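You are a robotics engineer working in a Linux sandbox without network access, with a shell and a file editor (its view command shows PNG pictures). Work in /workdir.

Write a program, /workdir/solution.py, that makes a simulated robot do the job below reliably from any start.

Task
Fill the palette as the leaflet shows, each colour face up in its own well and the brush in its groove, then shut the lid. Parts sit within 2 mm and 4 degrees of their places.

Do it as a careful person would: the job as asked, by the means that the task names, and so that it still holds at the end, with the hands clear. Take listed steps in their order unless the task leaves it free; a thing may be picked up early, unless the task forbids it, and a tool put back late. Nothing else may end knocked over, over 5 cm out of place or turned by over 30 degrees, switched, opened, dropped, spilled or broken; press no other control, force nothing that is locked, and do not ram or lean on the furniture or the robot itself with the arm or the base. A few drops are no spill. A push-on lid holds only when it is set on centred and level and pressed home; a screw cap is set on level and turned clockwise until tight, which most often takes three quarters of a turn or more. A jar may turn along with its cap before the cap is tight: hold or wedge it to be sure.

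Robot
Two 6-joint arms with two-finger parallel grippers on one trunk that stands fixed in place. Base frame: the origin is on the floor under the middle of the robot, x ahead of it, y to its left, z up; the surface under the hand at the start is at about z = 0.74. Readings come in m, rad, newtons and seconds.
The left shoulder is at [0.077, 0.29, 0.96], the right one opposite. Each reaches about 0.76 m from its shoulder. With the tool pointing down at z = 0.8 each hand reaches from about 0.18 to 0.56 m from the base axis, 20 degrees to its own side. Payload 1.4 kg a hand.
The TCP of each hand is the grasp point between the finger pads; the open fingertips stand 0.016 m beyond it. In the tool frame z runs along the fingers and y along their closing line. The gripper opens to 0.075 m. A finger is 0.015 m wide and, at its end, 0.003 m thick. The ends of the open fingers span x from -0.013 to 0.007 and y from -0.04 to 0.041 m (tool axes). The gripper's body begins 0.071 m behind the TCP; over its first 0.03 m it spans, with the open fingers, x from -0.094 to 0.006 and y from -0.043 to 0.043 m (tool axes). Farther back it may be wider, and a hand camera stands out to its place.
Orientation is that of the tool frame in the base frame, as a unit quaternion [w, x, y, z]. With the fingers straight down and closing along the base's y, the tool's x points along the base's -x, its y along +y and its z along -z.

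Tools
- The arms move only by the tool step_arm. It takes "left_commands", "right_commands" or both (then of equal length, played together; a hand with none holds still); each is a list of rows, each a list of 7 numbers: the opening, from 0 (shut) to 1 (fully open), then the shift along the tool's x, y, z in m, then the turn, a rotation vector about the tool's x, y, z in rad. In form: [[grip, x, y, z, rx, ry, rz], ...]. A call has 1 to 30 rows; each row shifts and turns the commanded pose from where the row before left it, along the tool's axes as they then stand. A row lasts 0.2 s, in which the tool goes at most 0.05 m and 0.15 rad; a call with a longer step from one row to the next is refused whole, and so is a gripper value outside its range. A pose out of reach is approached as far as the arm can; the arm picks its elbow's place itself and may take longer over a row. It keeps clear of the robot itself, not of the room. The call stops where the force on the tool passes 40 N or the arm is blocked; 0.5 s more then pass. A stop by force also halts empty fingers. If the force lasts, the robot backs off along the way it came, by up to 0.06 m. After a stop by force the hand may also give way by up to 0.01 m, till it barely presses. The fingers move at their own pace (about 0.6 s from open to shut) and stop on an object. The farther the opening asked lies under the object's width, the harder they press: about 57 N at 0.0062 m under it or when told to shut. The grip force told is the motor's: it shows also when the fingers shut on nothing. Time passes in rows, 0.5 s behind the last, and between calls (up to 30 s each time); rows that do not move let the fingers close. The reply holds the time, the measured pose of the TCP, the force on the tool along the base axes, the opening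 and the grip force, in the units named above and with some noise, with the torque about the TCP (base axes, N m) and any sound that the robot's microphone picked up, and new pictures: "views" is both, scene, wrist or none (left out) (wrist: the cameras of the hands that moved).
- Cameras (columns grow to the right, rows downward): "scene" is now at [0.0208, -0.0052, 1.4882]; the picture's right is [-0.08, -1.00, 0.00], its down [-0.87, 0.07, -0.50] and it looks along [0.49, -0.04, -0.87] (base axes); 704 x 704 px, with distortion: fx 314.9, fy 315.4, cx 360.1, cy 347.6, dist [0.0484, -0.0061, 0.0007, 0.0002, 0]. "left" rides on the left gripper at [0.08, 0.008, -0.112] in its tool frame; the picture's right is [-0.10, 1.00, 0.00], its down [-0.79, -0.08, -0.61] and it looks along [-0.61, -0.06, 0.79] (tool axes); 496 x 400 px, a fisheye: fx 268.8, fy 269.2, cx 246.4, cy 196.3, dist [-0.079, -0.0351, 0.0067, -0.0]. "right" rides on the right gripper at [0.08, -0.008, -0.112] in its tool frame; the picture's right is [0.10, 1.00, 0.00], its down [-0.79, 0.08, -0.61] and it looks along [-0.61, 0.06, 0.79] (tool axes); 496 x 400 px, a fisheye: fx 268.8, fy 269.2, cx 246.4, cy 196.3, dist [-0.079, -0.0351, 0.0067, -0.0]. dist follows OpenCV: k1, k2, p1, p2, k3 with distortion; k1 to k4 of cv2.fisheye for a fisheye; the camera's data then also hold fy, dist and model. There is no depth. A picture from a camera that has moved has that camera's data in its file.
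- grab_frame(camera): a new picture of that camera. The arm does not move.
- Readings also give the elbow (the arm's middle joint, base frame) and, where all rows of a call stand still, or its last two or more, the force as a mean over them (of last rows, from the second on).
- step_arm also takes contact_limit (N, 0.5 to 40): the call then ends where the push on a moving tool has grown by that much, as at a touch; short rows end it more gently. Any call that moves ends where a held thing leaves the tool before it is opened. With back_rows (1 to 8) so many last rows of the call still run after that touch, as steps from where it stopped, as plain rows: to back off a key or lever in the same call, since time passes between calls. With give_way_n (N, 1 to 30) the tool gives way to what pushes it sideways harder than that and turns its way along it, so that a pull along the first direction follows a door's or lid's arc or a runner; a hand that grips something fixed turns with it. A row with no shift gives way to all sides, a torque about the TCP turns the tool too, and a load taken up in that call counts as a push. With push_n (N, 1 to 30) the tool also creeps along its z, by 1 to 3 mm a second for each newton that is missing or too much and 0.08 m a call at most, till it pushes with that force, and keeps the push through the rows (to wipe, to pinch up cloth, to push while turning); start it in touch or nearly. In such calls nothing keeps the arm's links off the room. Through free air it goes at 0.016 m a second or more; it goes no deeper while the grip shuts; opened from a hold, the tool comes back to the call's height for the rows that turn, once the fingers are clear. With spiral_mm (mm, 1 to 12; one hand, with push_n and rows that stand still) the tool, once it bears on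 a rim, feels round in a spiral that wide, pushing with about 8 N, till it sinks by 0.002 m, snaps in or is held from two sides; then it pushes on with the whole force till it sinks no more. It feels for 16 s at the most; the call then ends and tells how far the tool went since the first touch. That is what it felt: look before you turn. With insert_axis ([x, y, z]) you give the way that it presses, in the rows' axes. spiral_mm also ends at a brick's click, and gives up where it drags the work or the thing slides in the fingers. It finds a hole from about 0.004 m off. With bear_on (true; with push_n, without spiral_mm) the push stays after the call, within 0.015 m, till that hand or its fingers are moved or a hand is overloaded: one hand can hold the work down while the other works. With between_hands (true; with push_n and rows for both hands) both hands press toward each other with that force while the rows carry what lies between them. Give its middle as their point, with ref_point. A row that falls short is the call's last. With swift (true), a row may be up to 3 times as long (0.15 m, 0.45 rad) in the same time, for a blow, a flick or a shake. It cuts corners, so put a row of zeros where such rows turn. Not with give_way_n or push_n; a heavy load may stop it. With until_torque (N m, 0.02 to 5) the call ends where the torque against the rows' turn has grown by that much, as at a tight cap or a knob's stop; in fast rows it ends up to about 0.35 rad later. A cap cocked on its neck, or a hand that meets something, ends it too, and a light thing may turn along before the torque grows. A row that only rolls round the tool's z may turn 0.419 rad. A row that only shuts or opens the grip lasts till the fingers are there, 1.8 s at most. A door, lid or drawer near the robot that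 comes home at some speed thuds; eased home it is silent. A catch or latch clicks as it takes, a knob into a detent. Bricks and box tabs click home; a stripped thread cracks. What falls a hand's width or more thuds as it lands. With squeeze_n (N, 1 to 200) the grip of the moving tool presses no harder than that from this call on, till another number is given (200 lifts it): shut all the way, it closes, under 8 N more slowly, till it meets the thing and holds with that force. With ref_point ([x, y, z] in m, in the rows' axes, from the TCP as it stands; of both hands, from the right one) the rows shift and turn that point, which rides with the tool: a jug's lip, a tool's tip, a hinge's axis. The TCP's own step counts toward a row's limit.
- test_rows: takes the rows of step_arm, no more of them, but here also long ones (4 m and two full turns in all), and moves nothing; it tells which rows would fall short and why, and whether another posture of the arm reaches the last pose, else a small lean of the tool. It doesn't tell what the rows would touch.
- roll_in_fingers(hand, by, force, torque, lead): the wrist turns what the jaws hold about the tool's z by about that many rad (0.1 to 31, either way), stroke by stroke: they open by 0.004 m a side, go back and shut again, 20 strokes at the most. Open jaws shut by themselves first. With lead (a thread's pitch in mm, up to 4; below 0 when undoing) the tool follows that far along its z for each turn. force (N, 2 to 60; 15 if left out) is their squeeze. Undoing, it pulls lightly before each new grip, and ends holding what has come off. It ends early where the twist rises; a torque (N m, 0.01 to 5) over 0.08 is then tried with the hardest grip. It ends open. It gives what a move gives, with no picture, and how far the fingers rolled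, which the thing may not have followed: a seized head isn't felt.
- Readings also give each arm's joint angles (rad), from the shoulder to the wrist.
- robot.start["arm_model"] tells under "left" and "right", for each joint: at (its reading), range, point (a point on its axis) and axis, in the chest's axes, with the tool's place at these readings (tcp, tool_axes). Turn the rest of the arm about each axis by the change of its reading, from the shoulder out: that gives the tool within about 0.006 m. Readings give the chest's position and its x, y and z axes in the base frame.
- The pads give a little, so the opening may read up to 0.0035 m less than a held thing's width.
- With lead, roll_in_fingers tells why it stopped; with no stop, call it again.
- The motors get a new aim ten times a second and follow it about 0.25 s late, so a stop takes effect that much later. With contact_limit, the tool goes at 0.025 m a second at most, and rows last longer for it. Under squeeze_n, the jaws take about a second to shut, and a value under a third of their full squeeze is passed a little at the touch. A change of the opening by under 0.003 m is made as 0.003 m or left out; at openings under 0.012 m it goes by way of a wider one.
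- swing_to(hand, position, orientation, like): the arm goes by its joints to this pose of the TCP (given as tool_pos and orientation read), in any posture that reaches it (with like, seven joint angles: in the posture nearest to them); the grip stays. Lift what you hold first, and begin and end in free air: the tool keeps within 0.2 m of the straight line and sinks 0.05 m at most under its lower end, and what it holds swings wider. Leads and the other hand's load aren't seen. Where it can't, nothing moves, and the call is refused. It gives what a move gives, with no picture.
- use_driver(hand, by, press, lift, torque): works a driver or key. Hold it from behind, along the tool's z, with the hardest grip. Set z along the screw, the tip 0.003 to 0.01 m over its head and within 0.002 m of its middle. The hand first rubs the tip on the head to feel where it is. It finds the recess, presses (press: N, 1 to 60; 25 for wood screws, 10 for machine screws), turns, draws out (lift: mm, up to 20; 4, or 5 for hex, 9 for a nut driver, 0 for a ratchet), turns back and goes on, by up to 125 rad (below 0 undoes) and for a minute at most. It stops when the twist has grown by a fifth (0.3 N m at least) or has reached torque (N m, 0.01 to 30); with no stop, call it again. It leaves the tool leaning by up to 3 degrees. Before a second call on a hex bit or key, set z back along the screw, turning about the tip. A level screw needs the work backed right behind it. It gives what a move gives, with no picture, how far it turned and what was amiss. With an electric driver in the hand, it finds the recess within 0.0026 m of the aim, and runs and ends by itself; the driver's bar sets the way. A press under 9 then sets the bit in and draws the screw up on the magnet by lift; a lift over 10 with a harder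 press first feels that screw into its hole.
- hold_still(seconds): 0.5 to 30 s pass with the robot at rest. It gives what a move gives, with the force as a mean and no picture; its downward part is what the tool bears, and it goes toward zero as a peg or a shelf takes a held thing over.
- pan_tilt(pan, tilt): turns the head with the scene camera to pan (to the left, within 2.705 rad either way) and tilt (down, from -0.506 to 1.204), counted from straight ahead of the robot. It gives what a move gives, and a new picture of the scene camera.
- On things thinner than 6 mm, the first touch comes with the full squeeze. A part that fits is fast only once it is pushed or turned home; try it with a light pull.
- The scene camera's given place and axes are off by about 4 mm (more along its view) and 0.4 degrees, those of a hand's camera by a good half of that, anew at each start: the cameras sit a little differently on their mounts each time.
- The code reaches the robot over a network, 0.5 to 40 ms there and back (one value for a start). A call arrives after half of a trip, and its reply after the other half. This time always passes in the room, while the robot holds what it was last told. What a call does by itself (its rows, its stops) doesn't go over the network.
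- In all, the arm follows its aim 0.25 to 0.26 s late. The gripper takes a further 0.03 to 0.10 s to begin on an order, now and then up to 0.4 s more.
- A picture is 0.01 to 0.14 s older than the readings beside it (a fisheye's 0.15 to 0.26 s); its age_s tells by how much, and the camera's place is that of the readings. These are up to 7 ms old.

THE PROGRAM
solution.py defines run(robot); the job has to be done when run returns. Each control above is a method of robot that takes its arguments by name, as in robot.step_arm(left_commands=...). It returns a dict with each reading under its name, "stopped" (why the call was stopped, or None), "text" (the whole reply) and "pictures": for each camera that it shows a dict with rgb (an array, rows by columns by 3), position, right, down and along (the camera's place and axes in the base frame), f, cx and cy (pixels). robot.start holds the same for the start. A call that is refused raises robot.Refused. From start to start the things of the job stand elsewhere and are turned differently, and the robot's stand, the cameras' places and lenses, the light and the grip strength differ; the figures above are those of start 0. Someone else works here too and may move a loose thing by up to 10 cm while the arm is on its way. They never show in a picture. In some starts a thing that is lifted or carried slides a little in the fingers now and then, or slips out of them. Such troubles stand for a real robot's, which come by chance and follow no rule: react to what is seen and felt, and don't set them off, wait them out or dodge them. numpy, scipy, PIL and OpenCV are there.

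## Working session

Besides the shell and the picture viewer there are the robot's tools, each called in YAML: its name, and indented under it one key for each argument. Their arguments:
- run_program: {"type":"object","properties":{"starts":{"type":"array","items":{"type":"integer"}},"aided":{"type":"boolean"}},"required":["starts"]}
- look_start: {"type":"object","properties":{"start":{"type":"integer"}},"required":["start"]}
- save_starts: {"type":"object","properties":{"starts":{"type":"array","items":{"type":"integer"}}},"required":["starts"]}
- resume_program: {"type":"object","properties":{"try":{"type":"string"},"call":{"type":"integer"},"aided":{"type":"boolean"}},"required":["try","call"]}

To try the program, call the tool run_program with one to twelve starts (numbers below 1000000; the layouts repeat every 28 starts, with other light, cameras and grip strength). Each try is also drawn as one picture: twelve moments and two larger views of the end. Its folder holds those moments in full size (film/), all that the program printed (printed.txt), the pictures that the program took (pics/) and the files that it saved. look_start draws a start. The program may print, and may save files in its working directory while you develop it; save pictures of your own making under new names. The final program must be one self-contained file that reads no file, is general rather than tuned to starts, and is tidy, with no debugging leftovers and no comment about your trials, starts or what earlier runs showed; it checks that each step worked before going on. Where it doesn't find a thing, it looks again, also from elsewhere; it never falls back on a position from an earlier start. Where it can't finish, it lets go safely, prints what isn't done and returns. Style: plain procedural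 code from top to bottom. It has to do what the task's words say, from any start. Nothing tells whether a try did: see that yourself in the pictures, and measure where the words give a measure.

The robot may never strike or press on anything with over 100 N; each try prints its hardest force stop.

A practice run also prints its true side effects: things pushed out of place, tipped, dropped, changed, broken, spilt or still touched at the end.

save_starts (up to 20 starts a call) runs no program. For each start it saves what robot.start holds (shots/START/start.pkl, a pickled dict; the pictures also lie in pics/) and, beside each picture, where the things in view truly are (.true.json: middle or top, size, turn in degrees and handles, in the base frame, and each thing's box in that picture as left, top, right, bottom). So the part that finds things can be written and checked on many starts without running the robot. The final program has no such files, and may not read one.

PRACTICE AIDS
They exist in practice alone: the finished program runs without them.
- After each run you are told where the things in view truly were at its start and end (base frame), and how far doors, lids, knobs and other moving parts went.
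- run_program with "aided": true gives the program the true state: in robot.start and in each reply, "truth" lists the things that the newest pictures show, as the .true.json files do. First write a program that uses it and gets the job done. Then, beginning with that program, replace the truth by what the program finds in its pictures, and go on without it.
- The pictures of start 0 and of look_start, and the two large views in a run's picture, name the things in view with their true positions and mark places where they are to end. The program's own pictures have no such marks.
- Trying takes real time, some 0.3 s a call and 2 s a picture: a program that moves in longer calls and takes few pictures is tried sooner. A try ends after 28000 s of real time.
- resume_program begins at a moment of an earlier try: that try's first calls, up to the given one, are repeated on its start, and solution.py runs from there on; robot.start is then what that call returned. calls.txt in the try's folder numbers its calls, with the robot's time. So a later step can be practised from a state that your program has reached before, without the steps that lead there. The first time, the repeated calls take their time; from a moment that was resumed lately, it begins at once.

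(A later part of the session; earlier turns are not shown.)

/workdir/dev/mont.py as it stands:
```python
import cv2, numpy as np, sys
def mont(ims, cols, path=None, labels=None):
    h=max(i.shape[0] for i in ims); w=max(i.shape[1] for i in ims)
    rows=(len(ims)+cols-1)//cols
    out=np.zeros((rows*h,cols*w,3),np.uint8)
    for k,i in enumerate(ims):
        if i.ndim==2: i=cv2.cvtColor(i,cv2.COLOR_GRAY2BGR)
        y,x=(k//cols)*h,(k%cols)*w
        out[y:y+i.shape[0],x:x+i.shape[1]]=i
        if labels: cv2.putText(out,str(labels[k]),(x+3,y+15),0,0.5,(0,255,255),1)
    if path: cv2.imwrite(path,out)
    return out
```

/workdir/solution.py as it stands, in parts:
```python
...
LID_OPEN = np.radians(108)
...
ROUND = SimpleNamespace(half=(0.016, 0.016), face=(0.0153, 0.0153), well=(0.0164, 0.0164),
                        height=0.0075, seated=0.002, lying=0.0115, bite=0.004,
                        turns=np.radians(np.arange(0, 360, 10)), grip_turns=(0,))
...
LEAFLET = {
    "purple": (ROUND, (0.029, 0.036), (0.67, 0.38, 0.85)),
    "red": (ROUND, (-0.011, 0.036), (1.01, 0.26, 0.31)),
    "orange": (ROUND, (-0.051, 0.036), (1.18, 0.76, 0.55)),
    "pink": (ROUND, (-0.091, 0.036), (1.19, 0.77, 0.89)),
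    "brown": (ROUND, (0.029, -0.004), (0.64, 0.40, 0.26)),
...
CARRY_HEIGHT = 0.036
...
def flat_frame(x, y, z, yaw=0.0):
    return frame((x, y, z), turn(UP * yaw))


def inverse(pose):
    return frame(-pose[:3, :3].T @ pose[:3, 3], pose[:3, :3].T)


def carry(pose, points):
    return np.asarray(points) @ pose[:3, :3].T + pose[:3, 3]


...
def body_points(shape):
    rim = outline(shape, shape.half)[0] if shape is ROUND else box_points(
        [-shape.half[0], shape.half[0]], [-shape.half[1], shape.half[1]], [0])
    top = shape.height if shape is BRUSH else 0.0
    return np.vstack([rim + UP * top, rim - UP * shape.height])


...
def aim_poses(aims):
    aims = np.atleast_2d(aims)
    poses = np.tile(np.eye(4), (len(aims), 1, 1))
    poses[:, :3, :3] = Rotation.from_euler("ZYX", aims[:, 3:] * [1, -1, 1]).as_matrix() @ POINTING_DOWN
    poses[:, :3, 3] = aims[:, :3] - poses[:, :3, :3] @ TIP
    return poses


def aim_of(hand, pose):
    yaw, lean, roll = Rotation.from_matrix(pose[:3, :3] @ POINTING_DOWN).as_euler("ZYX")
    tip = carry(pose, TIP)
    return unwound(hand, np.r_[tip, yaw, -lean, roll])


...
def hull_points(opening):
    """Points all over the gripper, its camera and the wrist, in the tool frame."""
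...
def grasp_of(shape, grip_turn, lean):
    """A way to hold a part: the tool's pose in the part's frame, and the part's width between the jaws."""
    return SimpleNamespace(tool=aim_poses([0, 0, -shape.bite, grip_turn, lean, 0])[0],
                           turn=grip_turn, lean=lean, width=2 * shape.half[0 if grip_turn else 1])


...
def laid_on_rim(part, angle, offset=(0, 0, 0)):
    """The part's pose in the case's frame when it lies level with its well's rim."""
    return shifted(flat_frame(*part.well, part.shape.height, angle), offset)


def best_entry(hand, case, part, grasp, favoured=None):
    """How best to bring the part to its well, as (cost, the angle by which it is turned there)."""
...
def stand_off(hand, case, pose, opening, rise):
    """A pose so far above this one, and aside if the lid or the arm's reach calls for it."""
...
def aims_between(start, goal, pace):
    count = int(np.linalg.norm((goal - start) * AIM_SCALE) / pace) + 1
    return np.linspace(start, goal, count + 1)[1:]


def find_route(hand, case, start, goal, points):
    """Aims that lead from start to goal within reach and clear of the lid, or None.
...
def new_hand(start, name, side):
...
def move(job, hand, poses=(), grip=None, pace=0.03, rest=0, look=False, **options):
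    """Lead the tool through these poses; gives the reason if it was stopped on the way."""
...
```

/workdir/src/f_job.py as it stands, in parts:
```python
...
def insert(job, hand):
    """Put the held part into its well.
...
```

View /workdir/view/a.png

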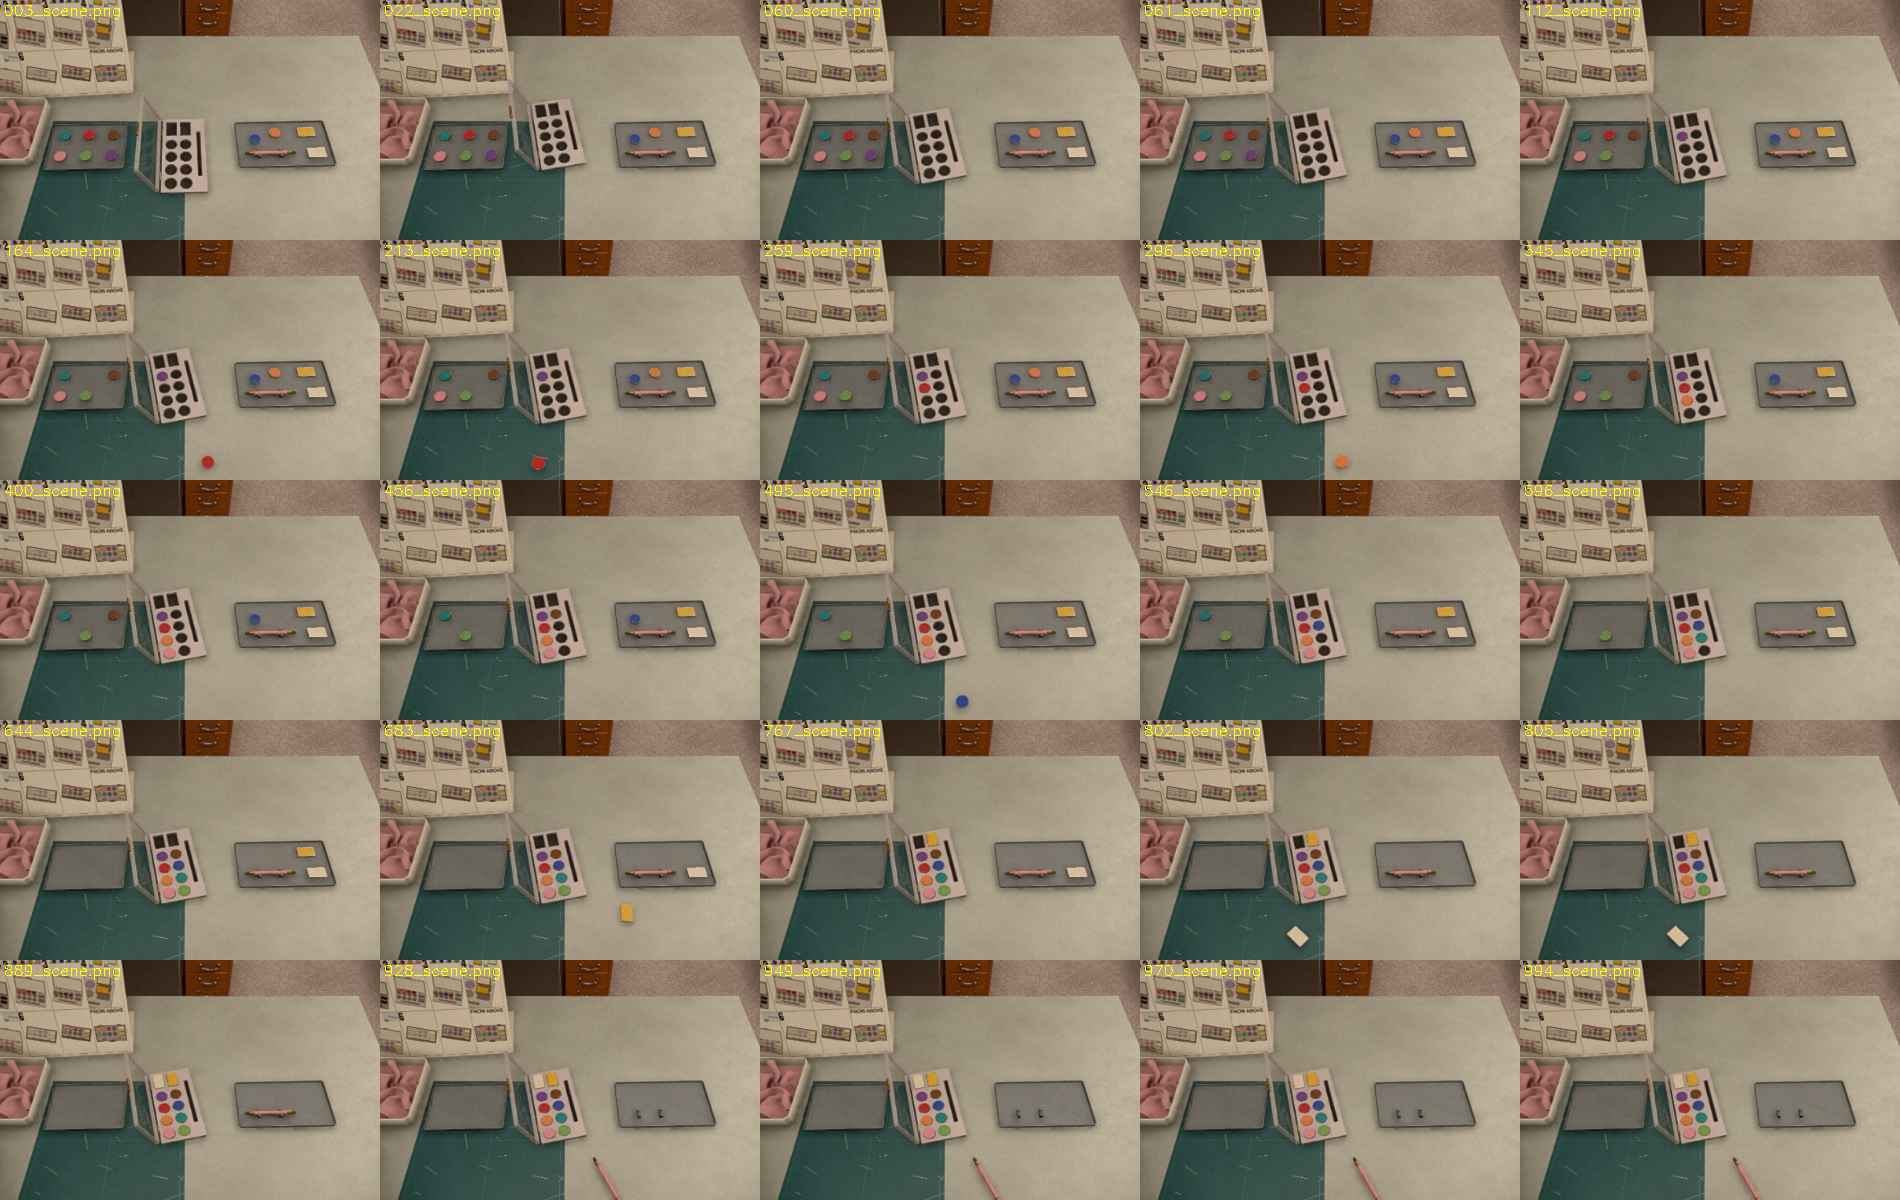

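```bash
cd /workdir; python - <<'E'
import sys,glob,re,cv2
sys.path.insert(0,'dev')
from mont import mont
fs=sorted(glob.glob('runs/029_start209/pics/*_scene.png'),key=lambda f:int(re.findall(r'(\d+)_scene',f)[0]))
print([int(re.findall(r'(\d+)_scene',f)[0]) for f in fs])
ims=[cv2.imread(f)[200:440,190:570] for f in fs[1:26]]
mont(ims,5,'view/a.png',[f.split('/')[-1] for f in fs[1:26]])
for s in range(200,212):
    fs=glob.glob(f'runs/029_start{s}/pics/*_scene.png'); print(s,len(fs),open(f'runs/029_start{s}/calls.txt').read().splitlines()[-1])
E
cat src/b_see.py
```

```text
[0, 3, 51, 52, 109, 160, 216, 292, 329, 380, 419, 464, 511, 552, 611, 641, 680, 734, 814, 895, 924, 985, 986, 988]
200 29 896 1141.7 s step_arm
201 19 759 942.0 s step_arm
202 17 713 823.9 s step_arm
203 17 716 840.8 s step_arm
204 83 2812 3346.4 s step_arm
205 20 785 956.2 s step_arm
206 30 1089 1435.8 s step_arm
207 23 877 1054.9 s step_arm
208 23 883 1082.9 s step_arm
209 24 964 1148.8 s step_arm
210 16 664 796.2 s step_arm
211 21 820 1024.6 s step_arm
# ---------------------------------------------------------------- cameras

def given_camera(picture):
    axes = np.array([picture["right"], picture["down"], picture["along"]], float).T
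    u, _, v = np.linalg.svd(axes)
    return frame(picture["position"], u @ v)


def project(view, points):
    """The pixels at which the view shows these points of the base frame."""
    lens = view.picture
    k = lens["dist"]
    x, y, z = carry(inverse(view.camera), points).T
    if lens.get("model") == "fisheye":
        radius = np.hypot(x, y) + 1e-12
        angle = np.minimum(np.arctan2(radius, z), 1.3)
        scale = angle * np.polyval([k[3], k[2], k[1], k[0], 1], angle ** 2) / radius
        u, v = x * scale, y * scale
    else:
        x, y = x / np.maximum(z, 0.05), y / np.maximum(z, 0.05)
        r2 = np.minimum(x * x + y * y, 4.0)
        scale = np.polyval([k[4], k[1], k[0], 1], r2)
        u = x * scale + 2 * k[2] * x * y + k[3] * (r2 + 2 * x * x)
        v = y * scale + 2 * k[3] * x * y + k[2] * (r2 + 2 * y * y)
    return np.c_[lens["f"] * u + lens["cx"], lens.get("fy", lens["f"]) * v + lens["cy"]]


def sample(image, pixels):
    pixels = pixels.astype(np.float32)
    return cv2.remap(image, pixels[..., 0], pixels[..., 1], cv2.INTER_LINEAR)


def top_view(view, middle, half, pitch):
    """The picture laid onto the level plane through middle: columns along x, rows along y."""
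    xs = middle[0] + np.arange(-half[0], half[0], pitch)
    ys = middle[1] + np.arange(-half[1], half[1], pitch)
    pixels = project(view, box_points(xs, ys, [middle[2]])).reshape(len(ys), len(xs), 2)
    return sample(view.rgb, pixels), (sample(view.free, pixels) > 0.99).astype(np.float32), xs, ys


def table_white(view):
    """The table's colour in this view, taken as the middling hue of its bright part."""
    top, seen, _, _ = top_view(view, (0.42, 0.0, TABLE_Z), (0.24, 0.5), 0.005)
    colours = top[seen > 0]
    level = colours.mean(1)
    plain = np.ptp(colours, axis=1) < 0.35 * level
    bright = plain & (level >= np.percentile(level[plain], 45))
    unclipped = bright & (colours.max(1) < 250)
    use = unclipped if unclipped.sum() > 0.1 * bright.sum() else bright
    return np.median(colours[use] / level[use, None], 0) * np.median(level[bright])


def head_view(picture):
    rgb = picture["rgb"].astype(np.float32)
    view = SimpleNamespace(picture=picture, camera=given_camera(picture), rgb=rgb,
                           free=np.ones(rgb.shape[:2], np.float32), near=False)
    view.rgb = rgb / table_white(view).astype(np.float32)
    return view


def blank_out(free, view, points, margin):
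    """Mark what a convex body with these corners hides."""
    hull = cv2.convexHull(np.round(project(view, points) * 8).astype(np.int32))
    cv2.fillConvexPoly(free, hull, 0, shift=3)
    cv2.polylines(free, [hull], True, 0, 2 * margin, shift=3)


def finger_thickness(back):
    return np.interp(back, [0, 0.02, 0.034, 0.08], [0.0022, 0.006, 0.0105, 0.028])


def finger_rear(back):
    return np.interp(back, [0, 0.02, 0.07, 0.08], [TIP_BACK, -0.0205, -0.075, -0.075])


def finger_points(opening, side, backs):
    """Corners of a finger's sections, so far back from its end, in the tool frame."""
    return np.vstack([box_points([TIP_FRONT, finger_rear(back)],
                                 side * (opening / 2 + np.array([0, finger_thickness(back)])),
                                 [TIP_END - back]) for back in backs])


def hand_view(hand, picture):
    """A hand camera's picture, placed by its calibrated mount, with the gripper masked."""
    tool, opening = hand.reading, hand.opening
    rgb = picture["rgb"].astype(np.float32) / hand.white
    view = SimpleNamespace(picture=picture, camera=tool @ hand.mount, tool=tool, rgb=rgb,
                           opening=opening, near=True)
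    rows, columns = np.indices(rgb.shape[:2])
    in_lens = np.hypot(columns - picture["cx"], rows - picture["cy"]) < 0.86 * picture["f"]
    view.free = in_lens.astype(np.float32)
    for side in (-1, 1):
        for backs in ((0, 0.02), (0.02, 0.034), (0.034, 0.055, 0.08)):
            blank_out(view.free, view, carry(tool, finger_points(opening, side, backs)), 1)
    body = box_points([-0.094, 0.008], np.linspace(-0.07, 0.07, 5), [-0.064, -0.13])
    blank_out(view.free, view, carry(tool, body), 2)
    return view


def body_points(shape):
    rim = outline(shape, shape.half)[0] if shape is ROUND else box_points(
        [-shape.half[0], shape.half[0]], [-shape.half[1], shape.half[1]], [0])
    top = shape.height if shape is BRUSH else 0.0
    return np.vstack([rim + UP * top, rim - UP * shape.height])


# ---------------------------------------------------------------- finding things roughly

def hue_and_saturation(rgb):
    rgb = np.asarray(rgb, np.float32)
    a = rgb[..., 0] - (rgb[..., 1] + rgb[..., 2]) / 2
    b = 0.866 * (rgb[..., 1] - rgb[..., 2])
    return np.degrees(np.arctan2(b, a)), np.hypot(a, b) / (rgb.mean(-1) + 0.02)


def likeness(view, rgb, part):
    """From 0 to 1, how much each pixel looks like the part's colour."""
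    hue, saturation = hue_and_saturation(rgb)
    own_hue, own_saturation = hue_and_saturation(part.colour)
    level = rgb.mean(-1) / np.mean(part.colour)
    if part.name == "cream":
        warm = (rgb[..., 0] - rgb[..., 2]) / (rgb.mean(-1) + 0.02)
        fits = np.interp(level, [0.55, 0.9], [0, 1]) * np.interp(warm, [-0.03, 0.08], [0.6, 1])
        if view.near:
            fits = np.maximum(0.7 * fits, np.interp(level, [0.25, 0.45], [0, 1]) * np.interp(warm, [0.04, 0.1], [0, 1]))
        return fits * np.interp(saturation, [0.3, 0.4], [1, 0])
    fits = np.interp(abs(wrap(hue - own_hue, 360)), [10, 19], [1, 0])
    fits *= np.interp(saturation / own_saturation, [0.35, 0.6, 1.9, 2.5], [0, 1, 1, 0])
    if view.near:
        return fits * np.interp(level * saturation / own_saturation, [0.15, 0.55], [0, 1])
    return fits * np.interp(level, [0.5, 0.7, 1.35, 1.7], [0.15, 1, 1, 0])


def stencil_grid(radius, pitch, yaw):
    steps = np.arange(-int(radius / pitch) - 1, int(radius / pitch) + 2) * pitch
    x, y = np.meshgrid(steps, steps)
    return x * np.cos(yaw) + y * np.sin(yaw), y * np.cos(yaw) - x * np.sin(yaw)


def slide(image, stencil):
    return cv2.filter2D(image.astype(np.float32), -1, stencil.astype(np.float32),
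                        borderType=cv2.BORDER_CONSTANT)


def seen_mean(image, seen, area, least):
    """The image's mean over what is seen of the sliding area; it fades where less than the share least is."""
    return slide(image, area) / np.maximum(slide(seen, area), least * area.sum())


def framed(top, seen, face, x, y):
    """From 0 to 1, how clearly an even oblong is brighter than its rim on all four sides."""
    level = np.log(top.mean(-1) + 0.05) * seen
    core = covers(OBLONG, np.subtract(face, 0.003), x, y)
    inside = seen_mean(level, seen, core, 0.01)
    spread = np.sqrt(np.maximum(seen_mean(level ** 2, seen, core, 0.01) - inside ** 2, 0))
    sides = [(sign * across > face[axis]) & (sign * across < face[axis] + 0.005) & (abs(along) < face[1 - axis])
             for axis, (across, along) in enumerate(((x, y), (y, x))) for sign in (-1, 1)]
    steps = np.maximum([inside * seen_mean(seen, seen, side, 0.3) - seen_mean(level, seen, side, 0.3)
                        for side in sides], 0)
    step = np.sqrt(steps.min(0) * steps.mean(0))
    return step / (step + 0.01 + 10 * spread)


def spot_part(view, part, middle, half, yaws, doubt):
    """Best match of the part's shape and colour near middle, less doubt(x, y), as (score, pose)."""
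    shape = part.shape
    pitch = 0.0015 if view.near else 0.002
    border = shape.half[0] + 0.01
    top, seen, xs, ys = top_view(view, middle, np.add(half, border), pitch)
    like = likeness(view, top, part) * seen
    outside = (abs(xs - middle[0]) > half[0]) | (abs(ys - middle[1]) > half[1])[:, None]
    handicap = outside + doubt(*np.meshgrid(xs, ys))
    best = (0.0, None)
    for yaw in ([0.0] if shape is ROUND else yaws):
        x, y = stencil_grid(np.hypot(*shape.face) + 0.012, pitch, yaw)
        around = covers(shape, np.add(shape.face, 0.008), x, y)
        around &= ~covers(shape, np.add(shape.face, 0.002), x, y)
        inside = seen_mean(like, seen, covers(shape, np.subtract(shape.face, 0.001), x, y), 0.6)
        score = inside - seen_mean(like, seen, around, 0.3)
        if part.name == "cream":  # On a white ground only its outline may show.
            score = np.maximum(score, np.minimum(2 * inside, 1) * framed(top, seen, shape.face, x, y))
        score = cv2.GaussianBlur(score, (0, 0), 0.7) - handicap
        row, column = np.unravel_index(score.argmax(), score.shape)
        if score[row, column] > best[0]:
            best = (score[row, column], flat_frame(xs[column], ys[row], middle[2], yaw))
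    return best


def spot_case(view, parts, middle, half, yaws, free=None):
    """Best correlation with a drawing of the case as it should be now, as (score, pose)."""
    pitch = 0.003
    masked = SimpleNamespace(**{**vars(view), "free": view.free if free is None else free})
    top, seen, xs, ys = top_view(masked, middle, np.add(half, 0.13), pitch)
    top = cv2.split(top * seen[..., None])
    squares = sum(channel ** 2 for channel in top)
    allowed = (abs(xs - middle[0]) <= half[0]) & (abs(ys - middle[1]) <= half[1])[:, None]
    best = (0.0, None)
    for yaw in yaws:
        x, y = stencil_grid(np.hypot(*CASE_HALF), pitch, yaw)
        area = covers(OBLONG, CASE_HALF, x, y)
        drawing = np.ones(x.shape + (3,)) * CASE_COLOUR
        for part in parts:
            dx, dy = x - part.well[0], y - part.well[1]
            drawing[covers(part.shape, part.shape.well, dx, dy)] = WELL_COLOUR
            if part.placed:
                drawing[covers(part.shape, part.shape.face, dx, dy)] = part.colour
            if part.loose:
                area &= ~covers(part.shape, np.add(part.shape.well, 0.004), dx, dy)
        drawing = cv2.split(cv2.GaussianBlur(drawing, (0, 0), 0.7) * area[..., None])
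        count = np.maximum(slide(seen, area), 1)
        shared = 0
        spread_top = slide(squares, area)
        spread_drawing = slide(seen, sum(channel ** 2 for channel in drawing))
        for real, drawn in zip(top, drawing):
            sum_real, sum_drawn = slide(real, area), slide(seen, drawn)
            shared = shared + slide(real, drawn) - sum_real * sum_drawn / count
            spread_top -= sum_real ** 2 / count
            spread_drawing -= sum_drawn ** 2 / count
        score = shared / np.sqrt(np.maximum(spread_top, 1) * np.maximum(spread_drawing, 1))
        score *= allowed * np.minimum(count / (0.45 * area.sum()), 1)
        row, column = np.unravel_index(score.argmax(), score.shape)
        if score[row, column] > best[0]:
            best = (score[row, column], flat_frame(xs[column], ys[row], middle[2], yaw))
    return best


def free_spots(view, case, part):
    """Bare places on the table on which the part stands out, the best first, and their costs."""
    top, _, xs, ys = top_view(view, (0.38, 0, TABLE_Z), (0.19, 0.38), 0.004)
    top = cv2.medianBlur(top, 5)
    size = int(2 * (part.shape.half[0] + 0.025) / 0.004)
    window = cv2.getStructuringElement(cv2.MORPH_ELLIPSE, (size, size))
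    busy = (cv2.dilate(top, window) - cv2.erode(top, window)).max(-1)
    x, y = np.meshgrid(xs, ys)
    from_case = abs(carry(inverse(case.pose), np.stack([x, y, 0 * x], -1))[..., :2]) - CASE_HALF
    costs = 12 * busy + 3 * likeness(SimpleNamespace(near=True), top, part) + 0.3 * hue_and_saturation(top)[1]
    costs += 100 * np.maximum(0.06 + part.shape.half[0] - from_case.max(-1), 0)
    costs += 100 * np.maximum(abs(x - 0.34) - 0.055, 0) + (y / 0.2) ** 2
    spots, costs = np.c_[x[::4, ::4].ravel(), y[::4, ::4].ravel()], costs[::4, ::4].ravel()
    best = np.argsort(costs)[:70]
    return spots[best], costs[best]


def clutter(view, part, tools, width):
    """For each pose of the tool, how much the ground under its open fingers differs from the rest."""
    def colours(points):
        return sample(view.rgb, project(view, points)[None])[0]

    ring = outline(part.shape, np.add(part.shape.half, 0.01))[0]
    ground = np.median(colours(carry(part.pose, ring)), 0)
    outward = width / 2 + np.array([0.006, 0.008, 0.010, 0.012])
    feet = box_points([-0.005, 0.002, 0.009], np.r_[-outward, outward], [TIP[2]])
    under = colours(np.vstack([carry(tool, feet) for tool in tools])).reshape(len(tools), -1, 3)
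    return np.clip(abs(under - ground).max(-1) / ground.mean() - 0.08, 0, 0.25).mean(1)


# ---------------------------------------------------------------- fitting outlines

def edge_set(points, normals, signal, free, weight=1.0, vote=1.0):
    """Outline points at which the colour, weighed by signal, falls along the normals.

    Without a signal, any change of colour counts. The points pull at a fit with their
    weight, and count with their vote when it is judged.
    """
    return SimpleNamespace(points=points, normals=normals, signal=signal, free=free, weight=weight, vote=vote)


def find_edges(view, pose, edges, reach):
    """Look across each outline point for the steepest step.

    Gives the points that the view shows, with the step's pixel, direction and weight.
    """
    points = carry(pose, edges.points)
    normals = edges.normals @ pose[:3, :3].T
    at = project(view, points)
    facing = np.where(abs(edges.normals[:, 2:]) < 1e-6, pose[:3, 2], points - view.camera[:3, 3])
    tangent = unit(project(view, points + 1e-4 * unit(np.cross(facing, normals))) - at)
    across = np.c_[tangent[:, 1], -tangent[:, 0]]
    across *= np.sign(((project(view, points + 1e-4 * normals) - at) * across).sum(1))[:, None]
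    steps = np.arange(-reach - 1, reach + 1.01, 0.25)
    line = at[:, None] + steps[:, None] * across[:, None]
    profile = sum(sample(view.rgb, line + side * tangent[:, None]) for side in (-0.7, 0, 0.7)) / 3
    if edges.signal is None:
        fall = np.linalg.norm(np.sqrt(profile[:, :-6]) - np.sqrt(profile[:, 6:]), axis=2)
    else:
        fall = (profile[:, :-6] - profile[:, 6:]) @ edges.signal
    open_line = sample(edges.free, line)[:, 3:-3] > 0.5
    fall = fall * open_line
    steps = steps[3:-3]
    index = np.arange(len(at))
    peak = np.clip(fall.argmax(1), 1, len(steps) - 2)
    before, top, after = (fall[index, peak + shift] for shift in (-1, 0, 1))
    fine = np.clip(0.5 * (before - after) / np.minimum(before - 2 * top + after, -1e-9), -1, 1)
    found = at + (steps[peak] + 0.25 * fine)[:, None] * across
    shown = open_line[:, abs(steps) <= 1].all(1)
    if not shown.any():
        return edges.points[shown], found[shown], across[shown], top[shown]
    strong = np.clip(top / max(np.percentile(top[shown], 75), 0.03) * 2 - 0.4, 0, 1)
    strong *= (top >= before) & (top >= after)
    return edges.points[shown], found[shown], across[shown], (strong * edges.weight)[shown]


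def fit_pose(view, pose, edge_sets, reaches, slack, near=0.8):
    """Move pose until its outlines lie on the picture's edges, as (pose, share that are near).

    edge_sets(pose) lists the outlines. slack is the doubt of the first pose: shifts
    along and turns about its own axes.
    """
    first, stiffness, share = pose, 1 / np.square(slack), 0.0
    for reach in reaches:
        sets = edge_sets(pose)
        found = [find_edges(view, pose, edges, reach) for edges in sets]
        votes = np.repeat([edges.vote for edges in sets], [len(shown) for shown, *_ in found])
        points, pixels, across, strength = (np.concatenate(column) for column in zip(*found))
        if np.count_nonzero(strength) < 8:
            return pose, 0.0
        for scale in np.array([0.5, 0.3, 0.2, 0.2]) * reach:
            at = project(view, carry(pose, points))
            miss = ((pixels - at) * across).sum(1)
            slope = np.array([((project(view, carry(pose, points + 1e-5 * axis)) - at) * across).sum(1)
                              for axis in np.eye(3)]).T / 1e-5
            slope = np.c_[slope, np.cross(points, slope)]
            weight = strength / (1 + (miss / scale) ** 2) ** 2 / (0.5 * reach) ** 2 / 0.3
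            moved = inverse(first) @ pose
            moved = np.r_[moved[:3, 3], Rotation.from_matrix(moved[:3, :3]).as_rotvec()]
            step = np.linalg.solve(slope.T @ (slope * weight[:, None]) + np.diag(stiffness),
                                   slope.T @ (miss * weight) - stiffness * moved)
            pose = pose @ frame(step[:3], turn(step[3:]))
        share = np.average((abs(miss) < near) & (strength > 0), weights=votes)
    return pose, share


def colour_signal(part):
    """Weights of red, green and blue that tell the part's face from all greys."""
    if part.name == "cream":
        return np.array([0.8, 0.3, -1.0])
    return unit(np.array(part.colour) - np.mean(part.colour))


def part_edges(view, part, pose, free, weight=1.0, by_colour=True):
    """The part's outlines in its own frame."""
    shape = part.shape
    if shape is not BRUSH:
        signal = colour_signal(part) if by_colour else None
        return [edge_set(*outline(shape, shape.face, 0.0015), signal, free, weight)]
    eye = carry(inverse(pose), view.camera[:3, 3])
    toward = unit(eye * [0, 1, 1])
    beside = np.cross([1, 0, 0], toward)
    radius, reach = shape.face[1], shape.face[0]
    along = np.outer(np.arange(-reach + 0.004, reach - 0.003, 0.002), [1, 0, 0])
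    sets = [edge_set(along + side * radius * beside, np.tile(side * beside, (len(along), 1)),
                     colour_signal(part), free, weight) for side in (-1, 1)]
    arc = radius * np.array([np.cos(a) * toward + np.sin(a) * beside for a in np.linspace(-0.5, 0.5, 5)])
    for end in (-1, 1):
        sets.append(edge_set(arc + [end * reach, 0, 0], np.tile([end, 0.0, 0.0], (len(arc), 1)),
                             (0.1, -0.7, 0.9), free, 4 * weight))
    return sets


def loose_slack(shape, sway=0.05):
    """The doubt of a lying part's pose, whose tilt is good within sway."""
    return np.array([0.02, 0.02, 0.02, 1e-4 if shape is BRUSH else sway, sway, 1e-4 if shape is ROUND else 0.3])


def held_slack(part, grasp):
    """The doubt of a held part's pose: it can only slide along the flat jaws and swing between them."""
    swing = 0.006 if part.name == "cream" else 0.05  # Its outline is too faint to tell its tilt.
    across = bool(grasp.turn)
    return np.r_[np.roll([0.005, 0.0005], across), 0.005, np.roll([0.005, swing], across), 0.005]


def fit_part(view, part, pose, reaches, slack, by_colour=True):
    return fit_pose(view, pose, lambda now: part_edges(view, part, now, view.free, 1.0, by_colour), reaches, slack)


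def fit_case(view, parts, pose, reaches, free=None):
    """Fit the empty wells, the case's rim and, less trusted, the pans that are in."""
    free = view.free if free is None else free

    def edge_sets(now):
        beside_parts, sets = free.copy(), []
        for part in parts:
            if part.placed or part.loose:
                seat = seat_of(part)
                blank_out(beside_parts, view, carry(now @ seat, body_points(part.shape)), 1 + 3 * part.loose)
            if part.placed and part.shape is not BRUSH:
                for edges in part_edges(view, part, now @ seat, free, 0.1):
                    edges.points = carry(seat, edges.points)
                    sets.append(edges)
        for part in parts:
            if not (part.placed or part.loose):
                points, normals = outline(part.shape, part.shape.well)
                sets.append(edge_set(points + [*part.well, 0], normals, (-0.4, -0.3, -0.3), beside_parts))
        rim = outline(OBLONG, CASE_HALF, 0.005)
        return sets + [edge_set(*rim, (0.7, -0.1, 0.2), beside_parts, 0.4, 0.3)]

    return fit_pose(view, pose, edge_sets, reaches, (0.02, 0.02, 0.02, 0.1, 0.1, 0.3), near=1.5)


def finger_edges(opening, free):
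    """The outlines of the fingers' ends as their camera sees them, in the tool frame."""
    points, normals = [], []
    for side in (-1, 1):
        for back in np.arange(0.002, 0.034, 0.001):
            outer = np.polyval([253.6, -10.04, 0.288, 0.0022], back)
            points.append([TIP_FRONT, side * (opening / 2 + outer), TIP_END - back])
            normals.append([0, side, 0.2])
            if back < 0.02:
                points.append([np.polyval([8.9, -1, TIP_BACK], back), side * opening / 2, TIP_END - back])
                normals.append([0, -side, 0.01])
        for outer in (0.0008, 0.0011, 0.0014):
            points.append([TIP_FRONT, side * (opening / 2 + outer), TIP_END])
            normals.append([0, 0, 1])
    return [edge_set(np.array(points), np.array(normals), (-0.4, -0.3, -0.3), free)]


def fit_mount(view):
    """Where the camera truly sits on the gripper, as (mount, share of the outline that fits)."""
    dark = SimpleNamespace(**{**vars(view), "rgb": np.log(view.rgb + 0.25)})
    edges = finger_edges(view.opening, np.ones_like(view.free))
    tool, share = fit_pose(dark, view.tool, lambda _: edges, (9, 7, 5, 3, 2, 1.5, 1.5),
                           (0.01, 0.01, 0.01, 0.001, 0.001, 0.001))
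    return inverse(tool) @ view.camera, share
```

View /workdir/view/a.png

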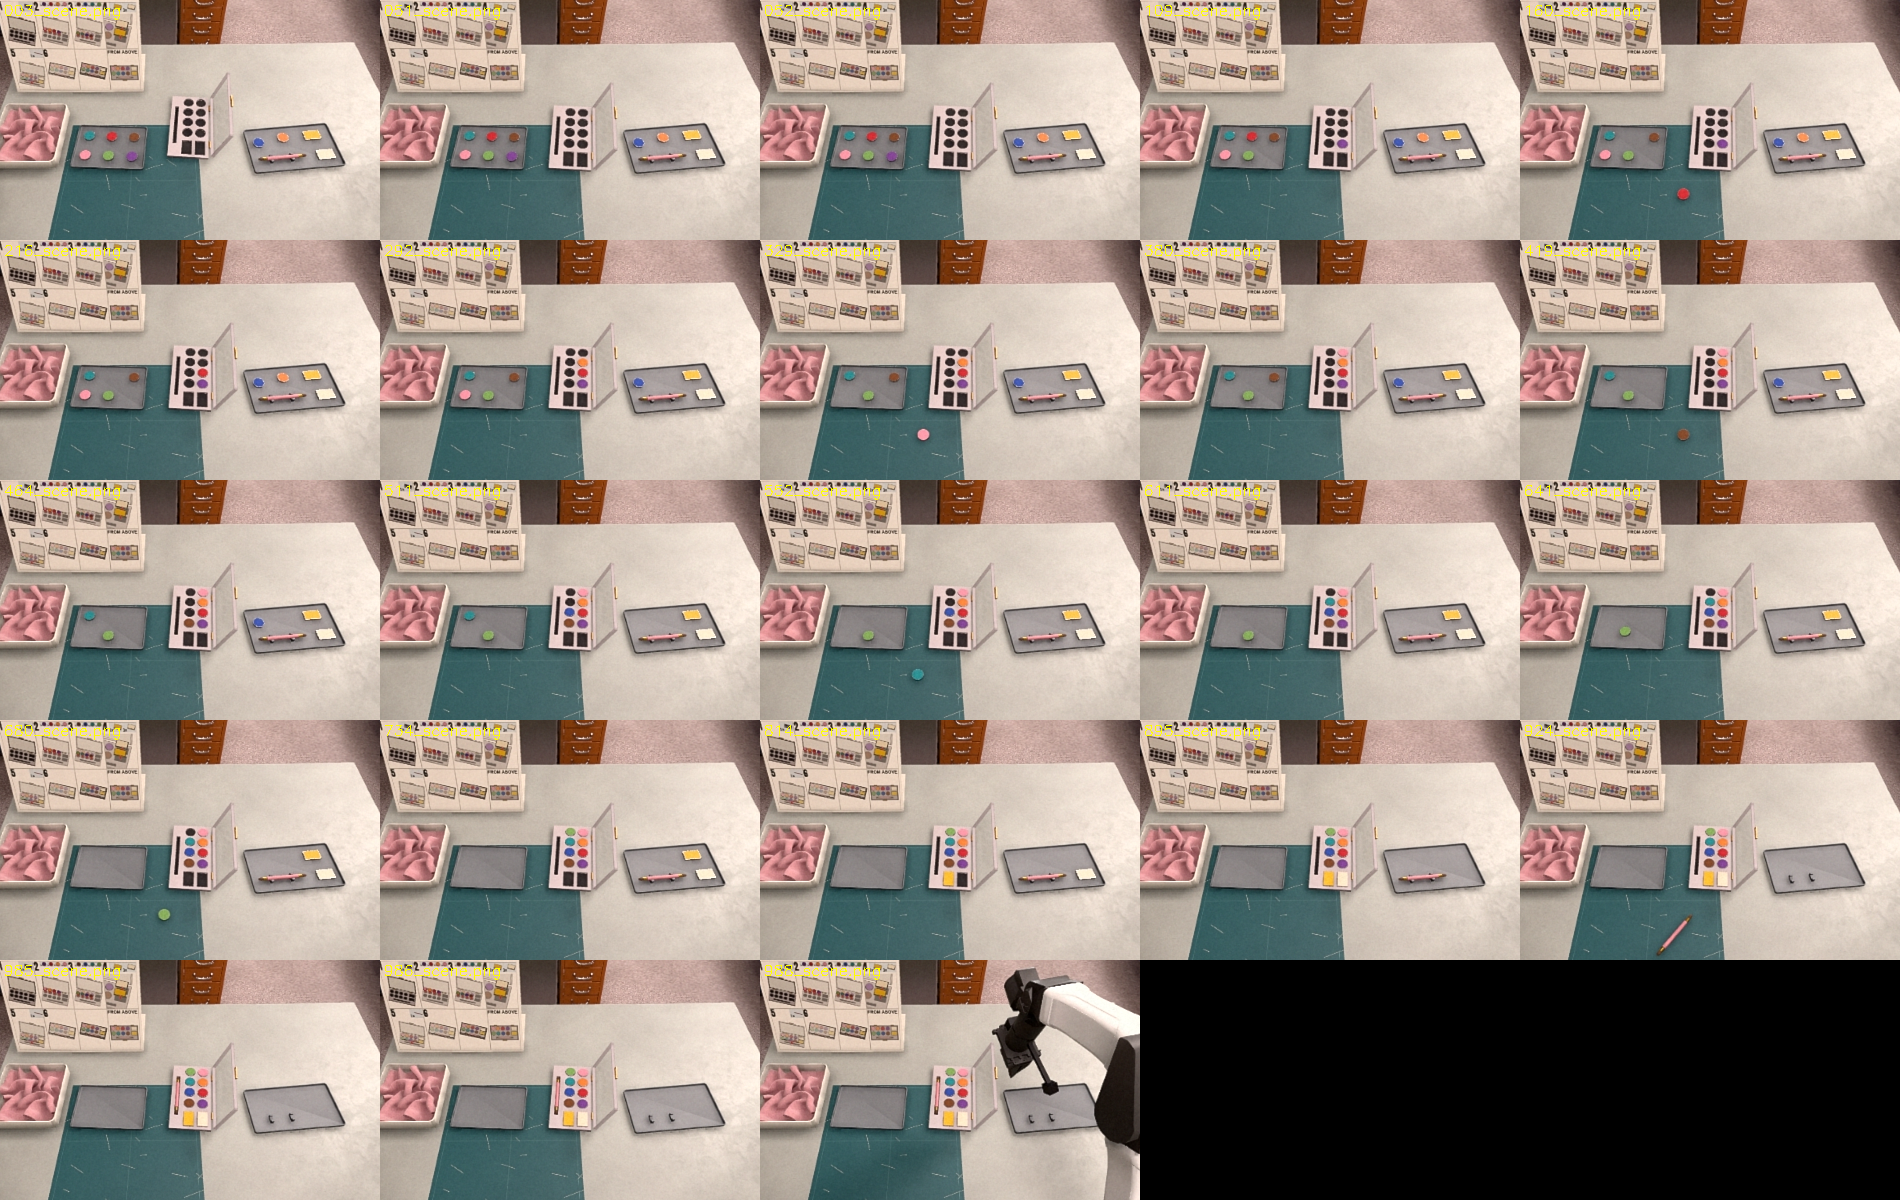

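```bash
cd /workdir; cat build.py
cat > dev/probe_head.py <<'E'
def new_job(robot):
    parts = [SimpleNamespace(name=name, shape=shape, well=well, colour=colour, pose=None,
                             placed=False, loose=False, failed=[], missed=[], set_downs=0)
             for name, (shape, well, colour) in LEAFLET.items()]
    start = dict(robot.start)
    r = robot.hold_still(seconds=0.5)
    start.update({k: v for k, v in r.items() if k != "pictures"})
    start.setdefault("chest position", [0, 0, 0.96])
    start["pictures"] = {n: robot.grab_frame(camera=n)["pictures"][n] for n in ("left", "right")}
    hands = [new_hand(start, "left", 1), new_hand(start, "right", -1)]
    return SimpleNamespace(robot=robot, hands=hands, parts=parts, scene=None,
                           case=None, case_score=0, in_reach=None, pulled=False)

def truth_of(reply):
    t = reply.get("truth") or []
    t = t["things"] if isinstance(t, dict) else t
    return [{k: v for k, v in x.items() if k in ("name", "centre", "yaw", "angle", "turned_to", "at", "value")} for x in t if "palette" in x["name"]]
E
cat > /tmp/p1.py <<'E'
def run(robot):
    job = new_job(robot)
    hand = job.hands[0]
    hand.grip = 0
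    r = robot.grab_frame(camera="scene")
    print([x for x in (r["truth"]["things"] if isinstance(r["truth"], dict) else r["truth"]) if "palette" in x["name"]])
    case = SimpleNamespace(pose=flat_frame(0.432, 0.035, 0.751, np.radians(-17)), lid=LID_OPEN)
    grasp = grasp_of(ROUND, 0, np.radians(-5))
    part = job.parts[1]
    hand.held, hand.grasp = part, grasp
    cost, angle = best_entry(hand, case, part, grasp)
    pose = case.pose @ laid_on_rim(part, angle) @ grasp.tool
    above = stand_off(hand, case, pose, hand.opening, CARRY_HEIGHT - 0.004)
    points = np.vstack([hull_points(hand.opening), carry(inverse(grasp.tool), body_points(ROUND))])
    route = find_route(hand, case, aim_of(hand, hand.command), aim_of(hand, above), points)
    print(route.round(3))
    aims = np.vstack([aims_between(a, b, 0.022) for a, b in zip(route, route[1:])])
    for k in range(0, len(aims), 3):
        move(job, hand, aim_poses(aims[k:k + 3]), pace=0.04)
        r = robot.grab_frame(camera="scene")
        print(k, aim_of(hand, hand.reading).round(3), hand.force, truth_of(r))
E
cat src/[a-e]*.py src/f_job.py src/z_dev.py dev/probe_head.py /tmp/p1.py > solution.py; python -c "import ast;ast.parse(open('solution.py').read())"
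```

```text
import glob,sys,re
extra=[a for a in sys.argv[1:] if a.endswith('.py')]
final='final' in sys.argv
s='\n\n'.join(open(f).read() for f in sorted(glob.glob('/workdir/src/*.py'))+extra)
if final:
    s='\n'.join(l for l in s.split('\n') if not l.rstrip().endswith('#DEV')).rstrip()+'\n'
    s=re.sub(r'\n{4,}','\n\n\n',s)
open('/workdir/solution.py','w').write(s); compile(s,'solution.py','exec'); print(len(s.split('\n')),'lines')
```

resume_program:
  try: "runs/029_start204"
  call: 156
  aided: true

```text
start 204: the program ran to its end; ended at 224 s after 30 calls; force stops 0; side effects: pan red is still touched; picture: runs/031_start204/film.png
truly, at the start (base frame, m): palette case middle [0.466, 0.033, 0.745], turned -17.0 degrees; round colour pan middle [0.41, 0.397, 0.748], turned -86.0 degrees; round colour pan middle [0.5, -0.201, 0.748], turned -86.0 degrees; round colour pan middle [0.482, 0.334, 0.748], turned -86.0 degrees; round colour pan middle [0.419, 0.262, 0.748], turned -86.0 degrees; round colour pan middle [0.414, 0.33, 0.748], turned -86.0 degrees; round colour pan middle [0.478, 0.402, 0.748], turned -86.0 degrees; round colour pan middle [0.495, -0.134, 0.748], turned -86.0 degrees; round colour pan middle [0.486, 0.266, 0.748], turned -86.0 degrees; oblong powder pan middle [0.437, -0.308, 0.748], turned -86.0 degrees; oblong powder pan middle [0.505, -0.288, 0.748], turned -86.0 degrees; double-ended brush middle [0.428, -0.18, 0.756], turned -86.0 degrees; palette lid middle [0.492, 0.12, 0.81], turned to 108.7 degrees (shut 0.0, open 108.0); pressed pan tray middle [0.448, 0.332, 0.745], turned -86.0 degrees; pan and brush tray middle [0.467, -0.221, 0.748], turned -86.0 degrees; face cloth middle [0.496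, 0.566, 0.758], its own corners [[0.594, 0.654, 0.756], [0.405, 0.655, 0.747], [0.396, 0.503, 0.747], [0.594, 0.476, 0.751]], 39% lying open
truly, at the end (base frame, m): palette case middle [0.422, 0.03, 0.745], turned -17.0 degrees; round colour pan middle [0.41, 0.397, 0.748], turned -86.0 degrees; round colour pan middle [0.5, -0.201, 0.748], turned -86.0 degrees; round colour pan middle [0.437, 0.07, 0.795], turned 137.0 degrees; round colour pan middle [0.46, 0.055, 0.75], turned 28.0 degrees; round colour pan middle [0.414, 0.329, 0.748], turned -86.0 degrees; round colour pan middle [0.478, 0.402, 0.748], turned -86.0 degrees; round colour pan middle [0.495, -0.134, 0.748], turned -86.0 degrees; round colour pan middle [0.486, 0.266, 0.748], turned -86.0 degrees; oblong powder pan middle [0.437, -0.308, 0.748], turned -86.0 degrees; oblong powder pan middle [0.505, -0.288, 0.748], turned -86.0 degrees; double-ended brush middle [0.428, -0.18, 0.756], turned -86.0 degrees; palette lid middle [0.449, 0.118, 0.81], turned to 109.7 degrees (shut 0.0, open 108.0); pressed pan tray middle [0.448, 0.332, 0.745], turned -86.0 degrees; pan and brush tray middle [0.467, -0.221, 0.748], turned -86.0 degrees; palette leaflet middle [0.754, 0.374, 0.873], turned -82.0 degrees
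truly, parts that move: palette lid turns from 0 (shut) to 108 (open) degrees: 108.7 at the start, 108.7 to 109.7 on the way, 109.7 at the end
[0.449, 0.118, 0.81]}]
3 [ 0.374  0.346  0.781 -0.061 -0.089 -0.027] [-1.7 -0.8 -0.8] [{'name': 'palette case', 'centre': [0.422, 0.03, 0.745], 'yaw': -17.0}, {'name': 'palette lid', 'centre': [0.449, 0.118, 0.81]}]
6 [ 0.322  0.35   0.783 -0.363 -0.081 -0.025] [ 3.7  2.1 -1.8] [{'name': 'palette case', 'centre': [0.422, 0.03, 0.745], 'yaw': -17.0}, {'name': 'palette lid', 'centre': [0.449, 0.118, 0.81]}]
9 [ 0.27   0.357  0.784 -0.663 -0.08  -0.015] [ 3.1  1.8 -2. ] [{'name': 'palette case', 'centre': [0.422, 0.03, 0.745], 'yaw': -17.0}, {'name': 'palette lid', 'centre': [0.449, 0.118, 0.81]}]
12 [ 0.271  0.323  0.786 -1.11  -0.072 -0.005] [ 1.9  0.2 -1.5] [{'name': 'palette case', 'centre': [0.422, 0.03, 0.745], 'yaw': -17.0}, {'name': 'palette lid', 'centre': [0.449, 0.118, 0.81]}]
15 [ 0.272  0.291  0.789 -1.558 -0.079  0.003] [ 1.2 -0.1 -0.9] [{'name': 'palette case', 'centre': [0.422, 0.03, 0.745], 'yaw': -17.0}, {'name': 'palette lid', 'centre': [0.449, 0.118, 0.81]}]
18 [ 0.271  0.248  0.791 -1.857 -0.081  0.016] [-0.6  2.8  0.2] [{'name': 'palette case', 'centre': [0.422, 0.03, 0.745], 'yaw': -17.0}, {'name': 'palette lid', 'centre': [0.449, 0.118, 0.81]}]
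21 [ 0.273  0.188  0.791 -1.86  -0.076  0.019] [-1.8  2.1 -1.1] [{'name': 'palette case', 'centre': [0.422, 0.03, 0.745], 'yaw': -17.0}, {'name': 'palette lid', 'centre': [0.449, 0.118, 0.81]}]
24 [ 0.273  0.129  0.792 -1.858 -0.08   0.017] [-2.3  3.6 -0.1] [{'name': 'palette case', 'centre': [0.422, 0.03, 0.745], 'yaw': -17.0}, {'name': 'palette lid', 'centre': [0.449, 0.118, 0.81]}]
27 [ 0.293  0.085  0.793 -1.86  -0.079  0.021] [-2.   1.1  1.2] [{'name': 'palette case', 'centre': [0.422, 0.03, 0.745], 'yaw': -17.0}, {'name': 'palette lid', 'centre': [0.449, 0.118, 0.81]}]
30 [ 0.353  0.078  0.794 -1.858 -0.08   0.017] [-3.8  2.8  0. ] [{'name': 'palette case', 'centre': [0.422, 0.03, 0.745], 'yaw': -17.0}, {'name': 'palette lid', 'centre': [0.449, 0.118, 0.81]}]
33 [ 0.414  0.071  0.795 -1.857 -0.077  0.02 ] [-2.4  2.7 -0.8] [{'name': 'palette case', 'centre': [0.422, 0.03, 0.745], 'yaw': -17.0}, {'name': 'palette lid', 'centre': [0.449, 0.118, 0.81]}, {'name': 'palette leaflet', 'centre': [0.754, 0.374, 0.873], 'yaw': -82.0}]
36 [ 0.434  0.07   0.796 -1.858 -0.078  0.019] [-4.6  2.7  0.4] [{'name': 'palette case', 'centre': [0.422, 0.03, 0.745], 'yaw': -17.0}, {'name': 'palette lid', 'centre': [0.449, 0.118, 0.81]}, {'name': 'palette leaflet', 'centre': [0.754, 0.374, 0.873], 'yaw': -82.0}]
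```

```bash
cd /workdir; cat > /tmp/p1.py <<'E'
def run(robot):
    print(robot.start["text"][:900])
    robot.grab_frame(camera="scene")
    robot.grab_frame(camera="left")
E
cp /tmp/p1.py solution.py; head -c 600 runs/031_start204/printed.txt
```

```text
[{'name': 'palette case', 'centre': [0.422, 0.03, 0.745], 'size': [0.232, 0.12, 0.011], 'yaw': -17.0, 'tilt': 0, 'foot_top_z': [0.74, 0.751]}, {'name': 'palette lid', 'centre': [0.449, 0.118, 0.81], 'handles': [[0.456, 0.138, 0.867]], 'moves': 'turns', 'axis': [-0.95, 0.3, 0.0], 'pivot': [0.441, 0.091, 0.751], 'now': 109.7, 'shut_open': [0.0, 108.0]}]
[[ 0.479  0.333  0.776  0.522 -0.088 -0.018]
 [ 0.27   0.36   0.781 -0.673 -0.087 -0.009]
 [ 0.27   0.27   0.786 -1.868 -0.087  0.   ]
 [ 0.27   0.09   0.786 -1.868 -0.087  0.   ]
 [ 0.432  0.073  0.786 -1.868 -0.087  0.   ]]
0 [ 0.427  0.34   0.
```

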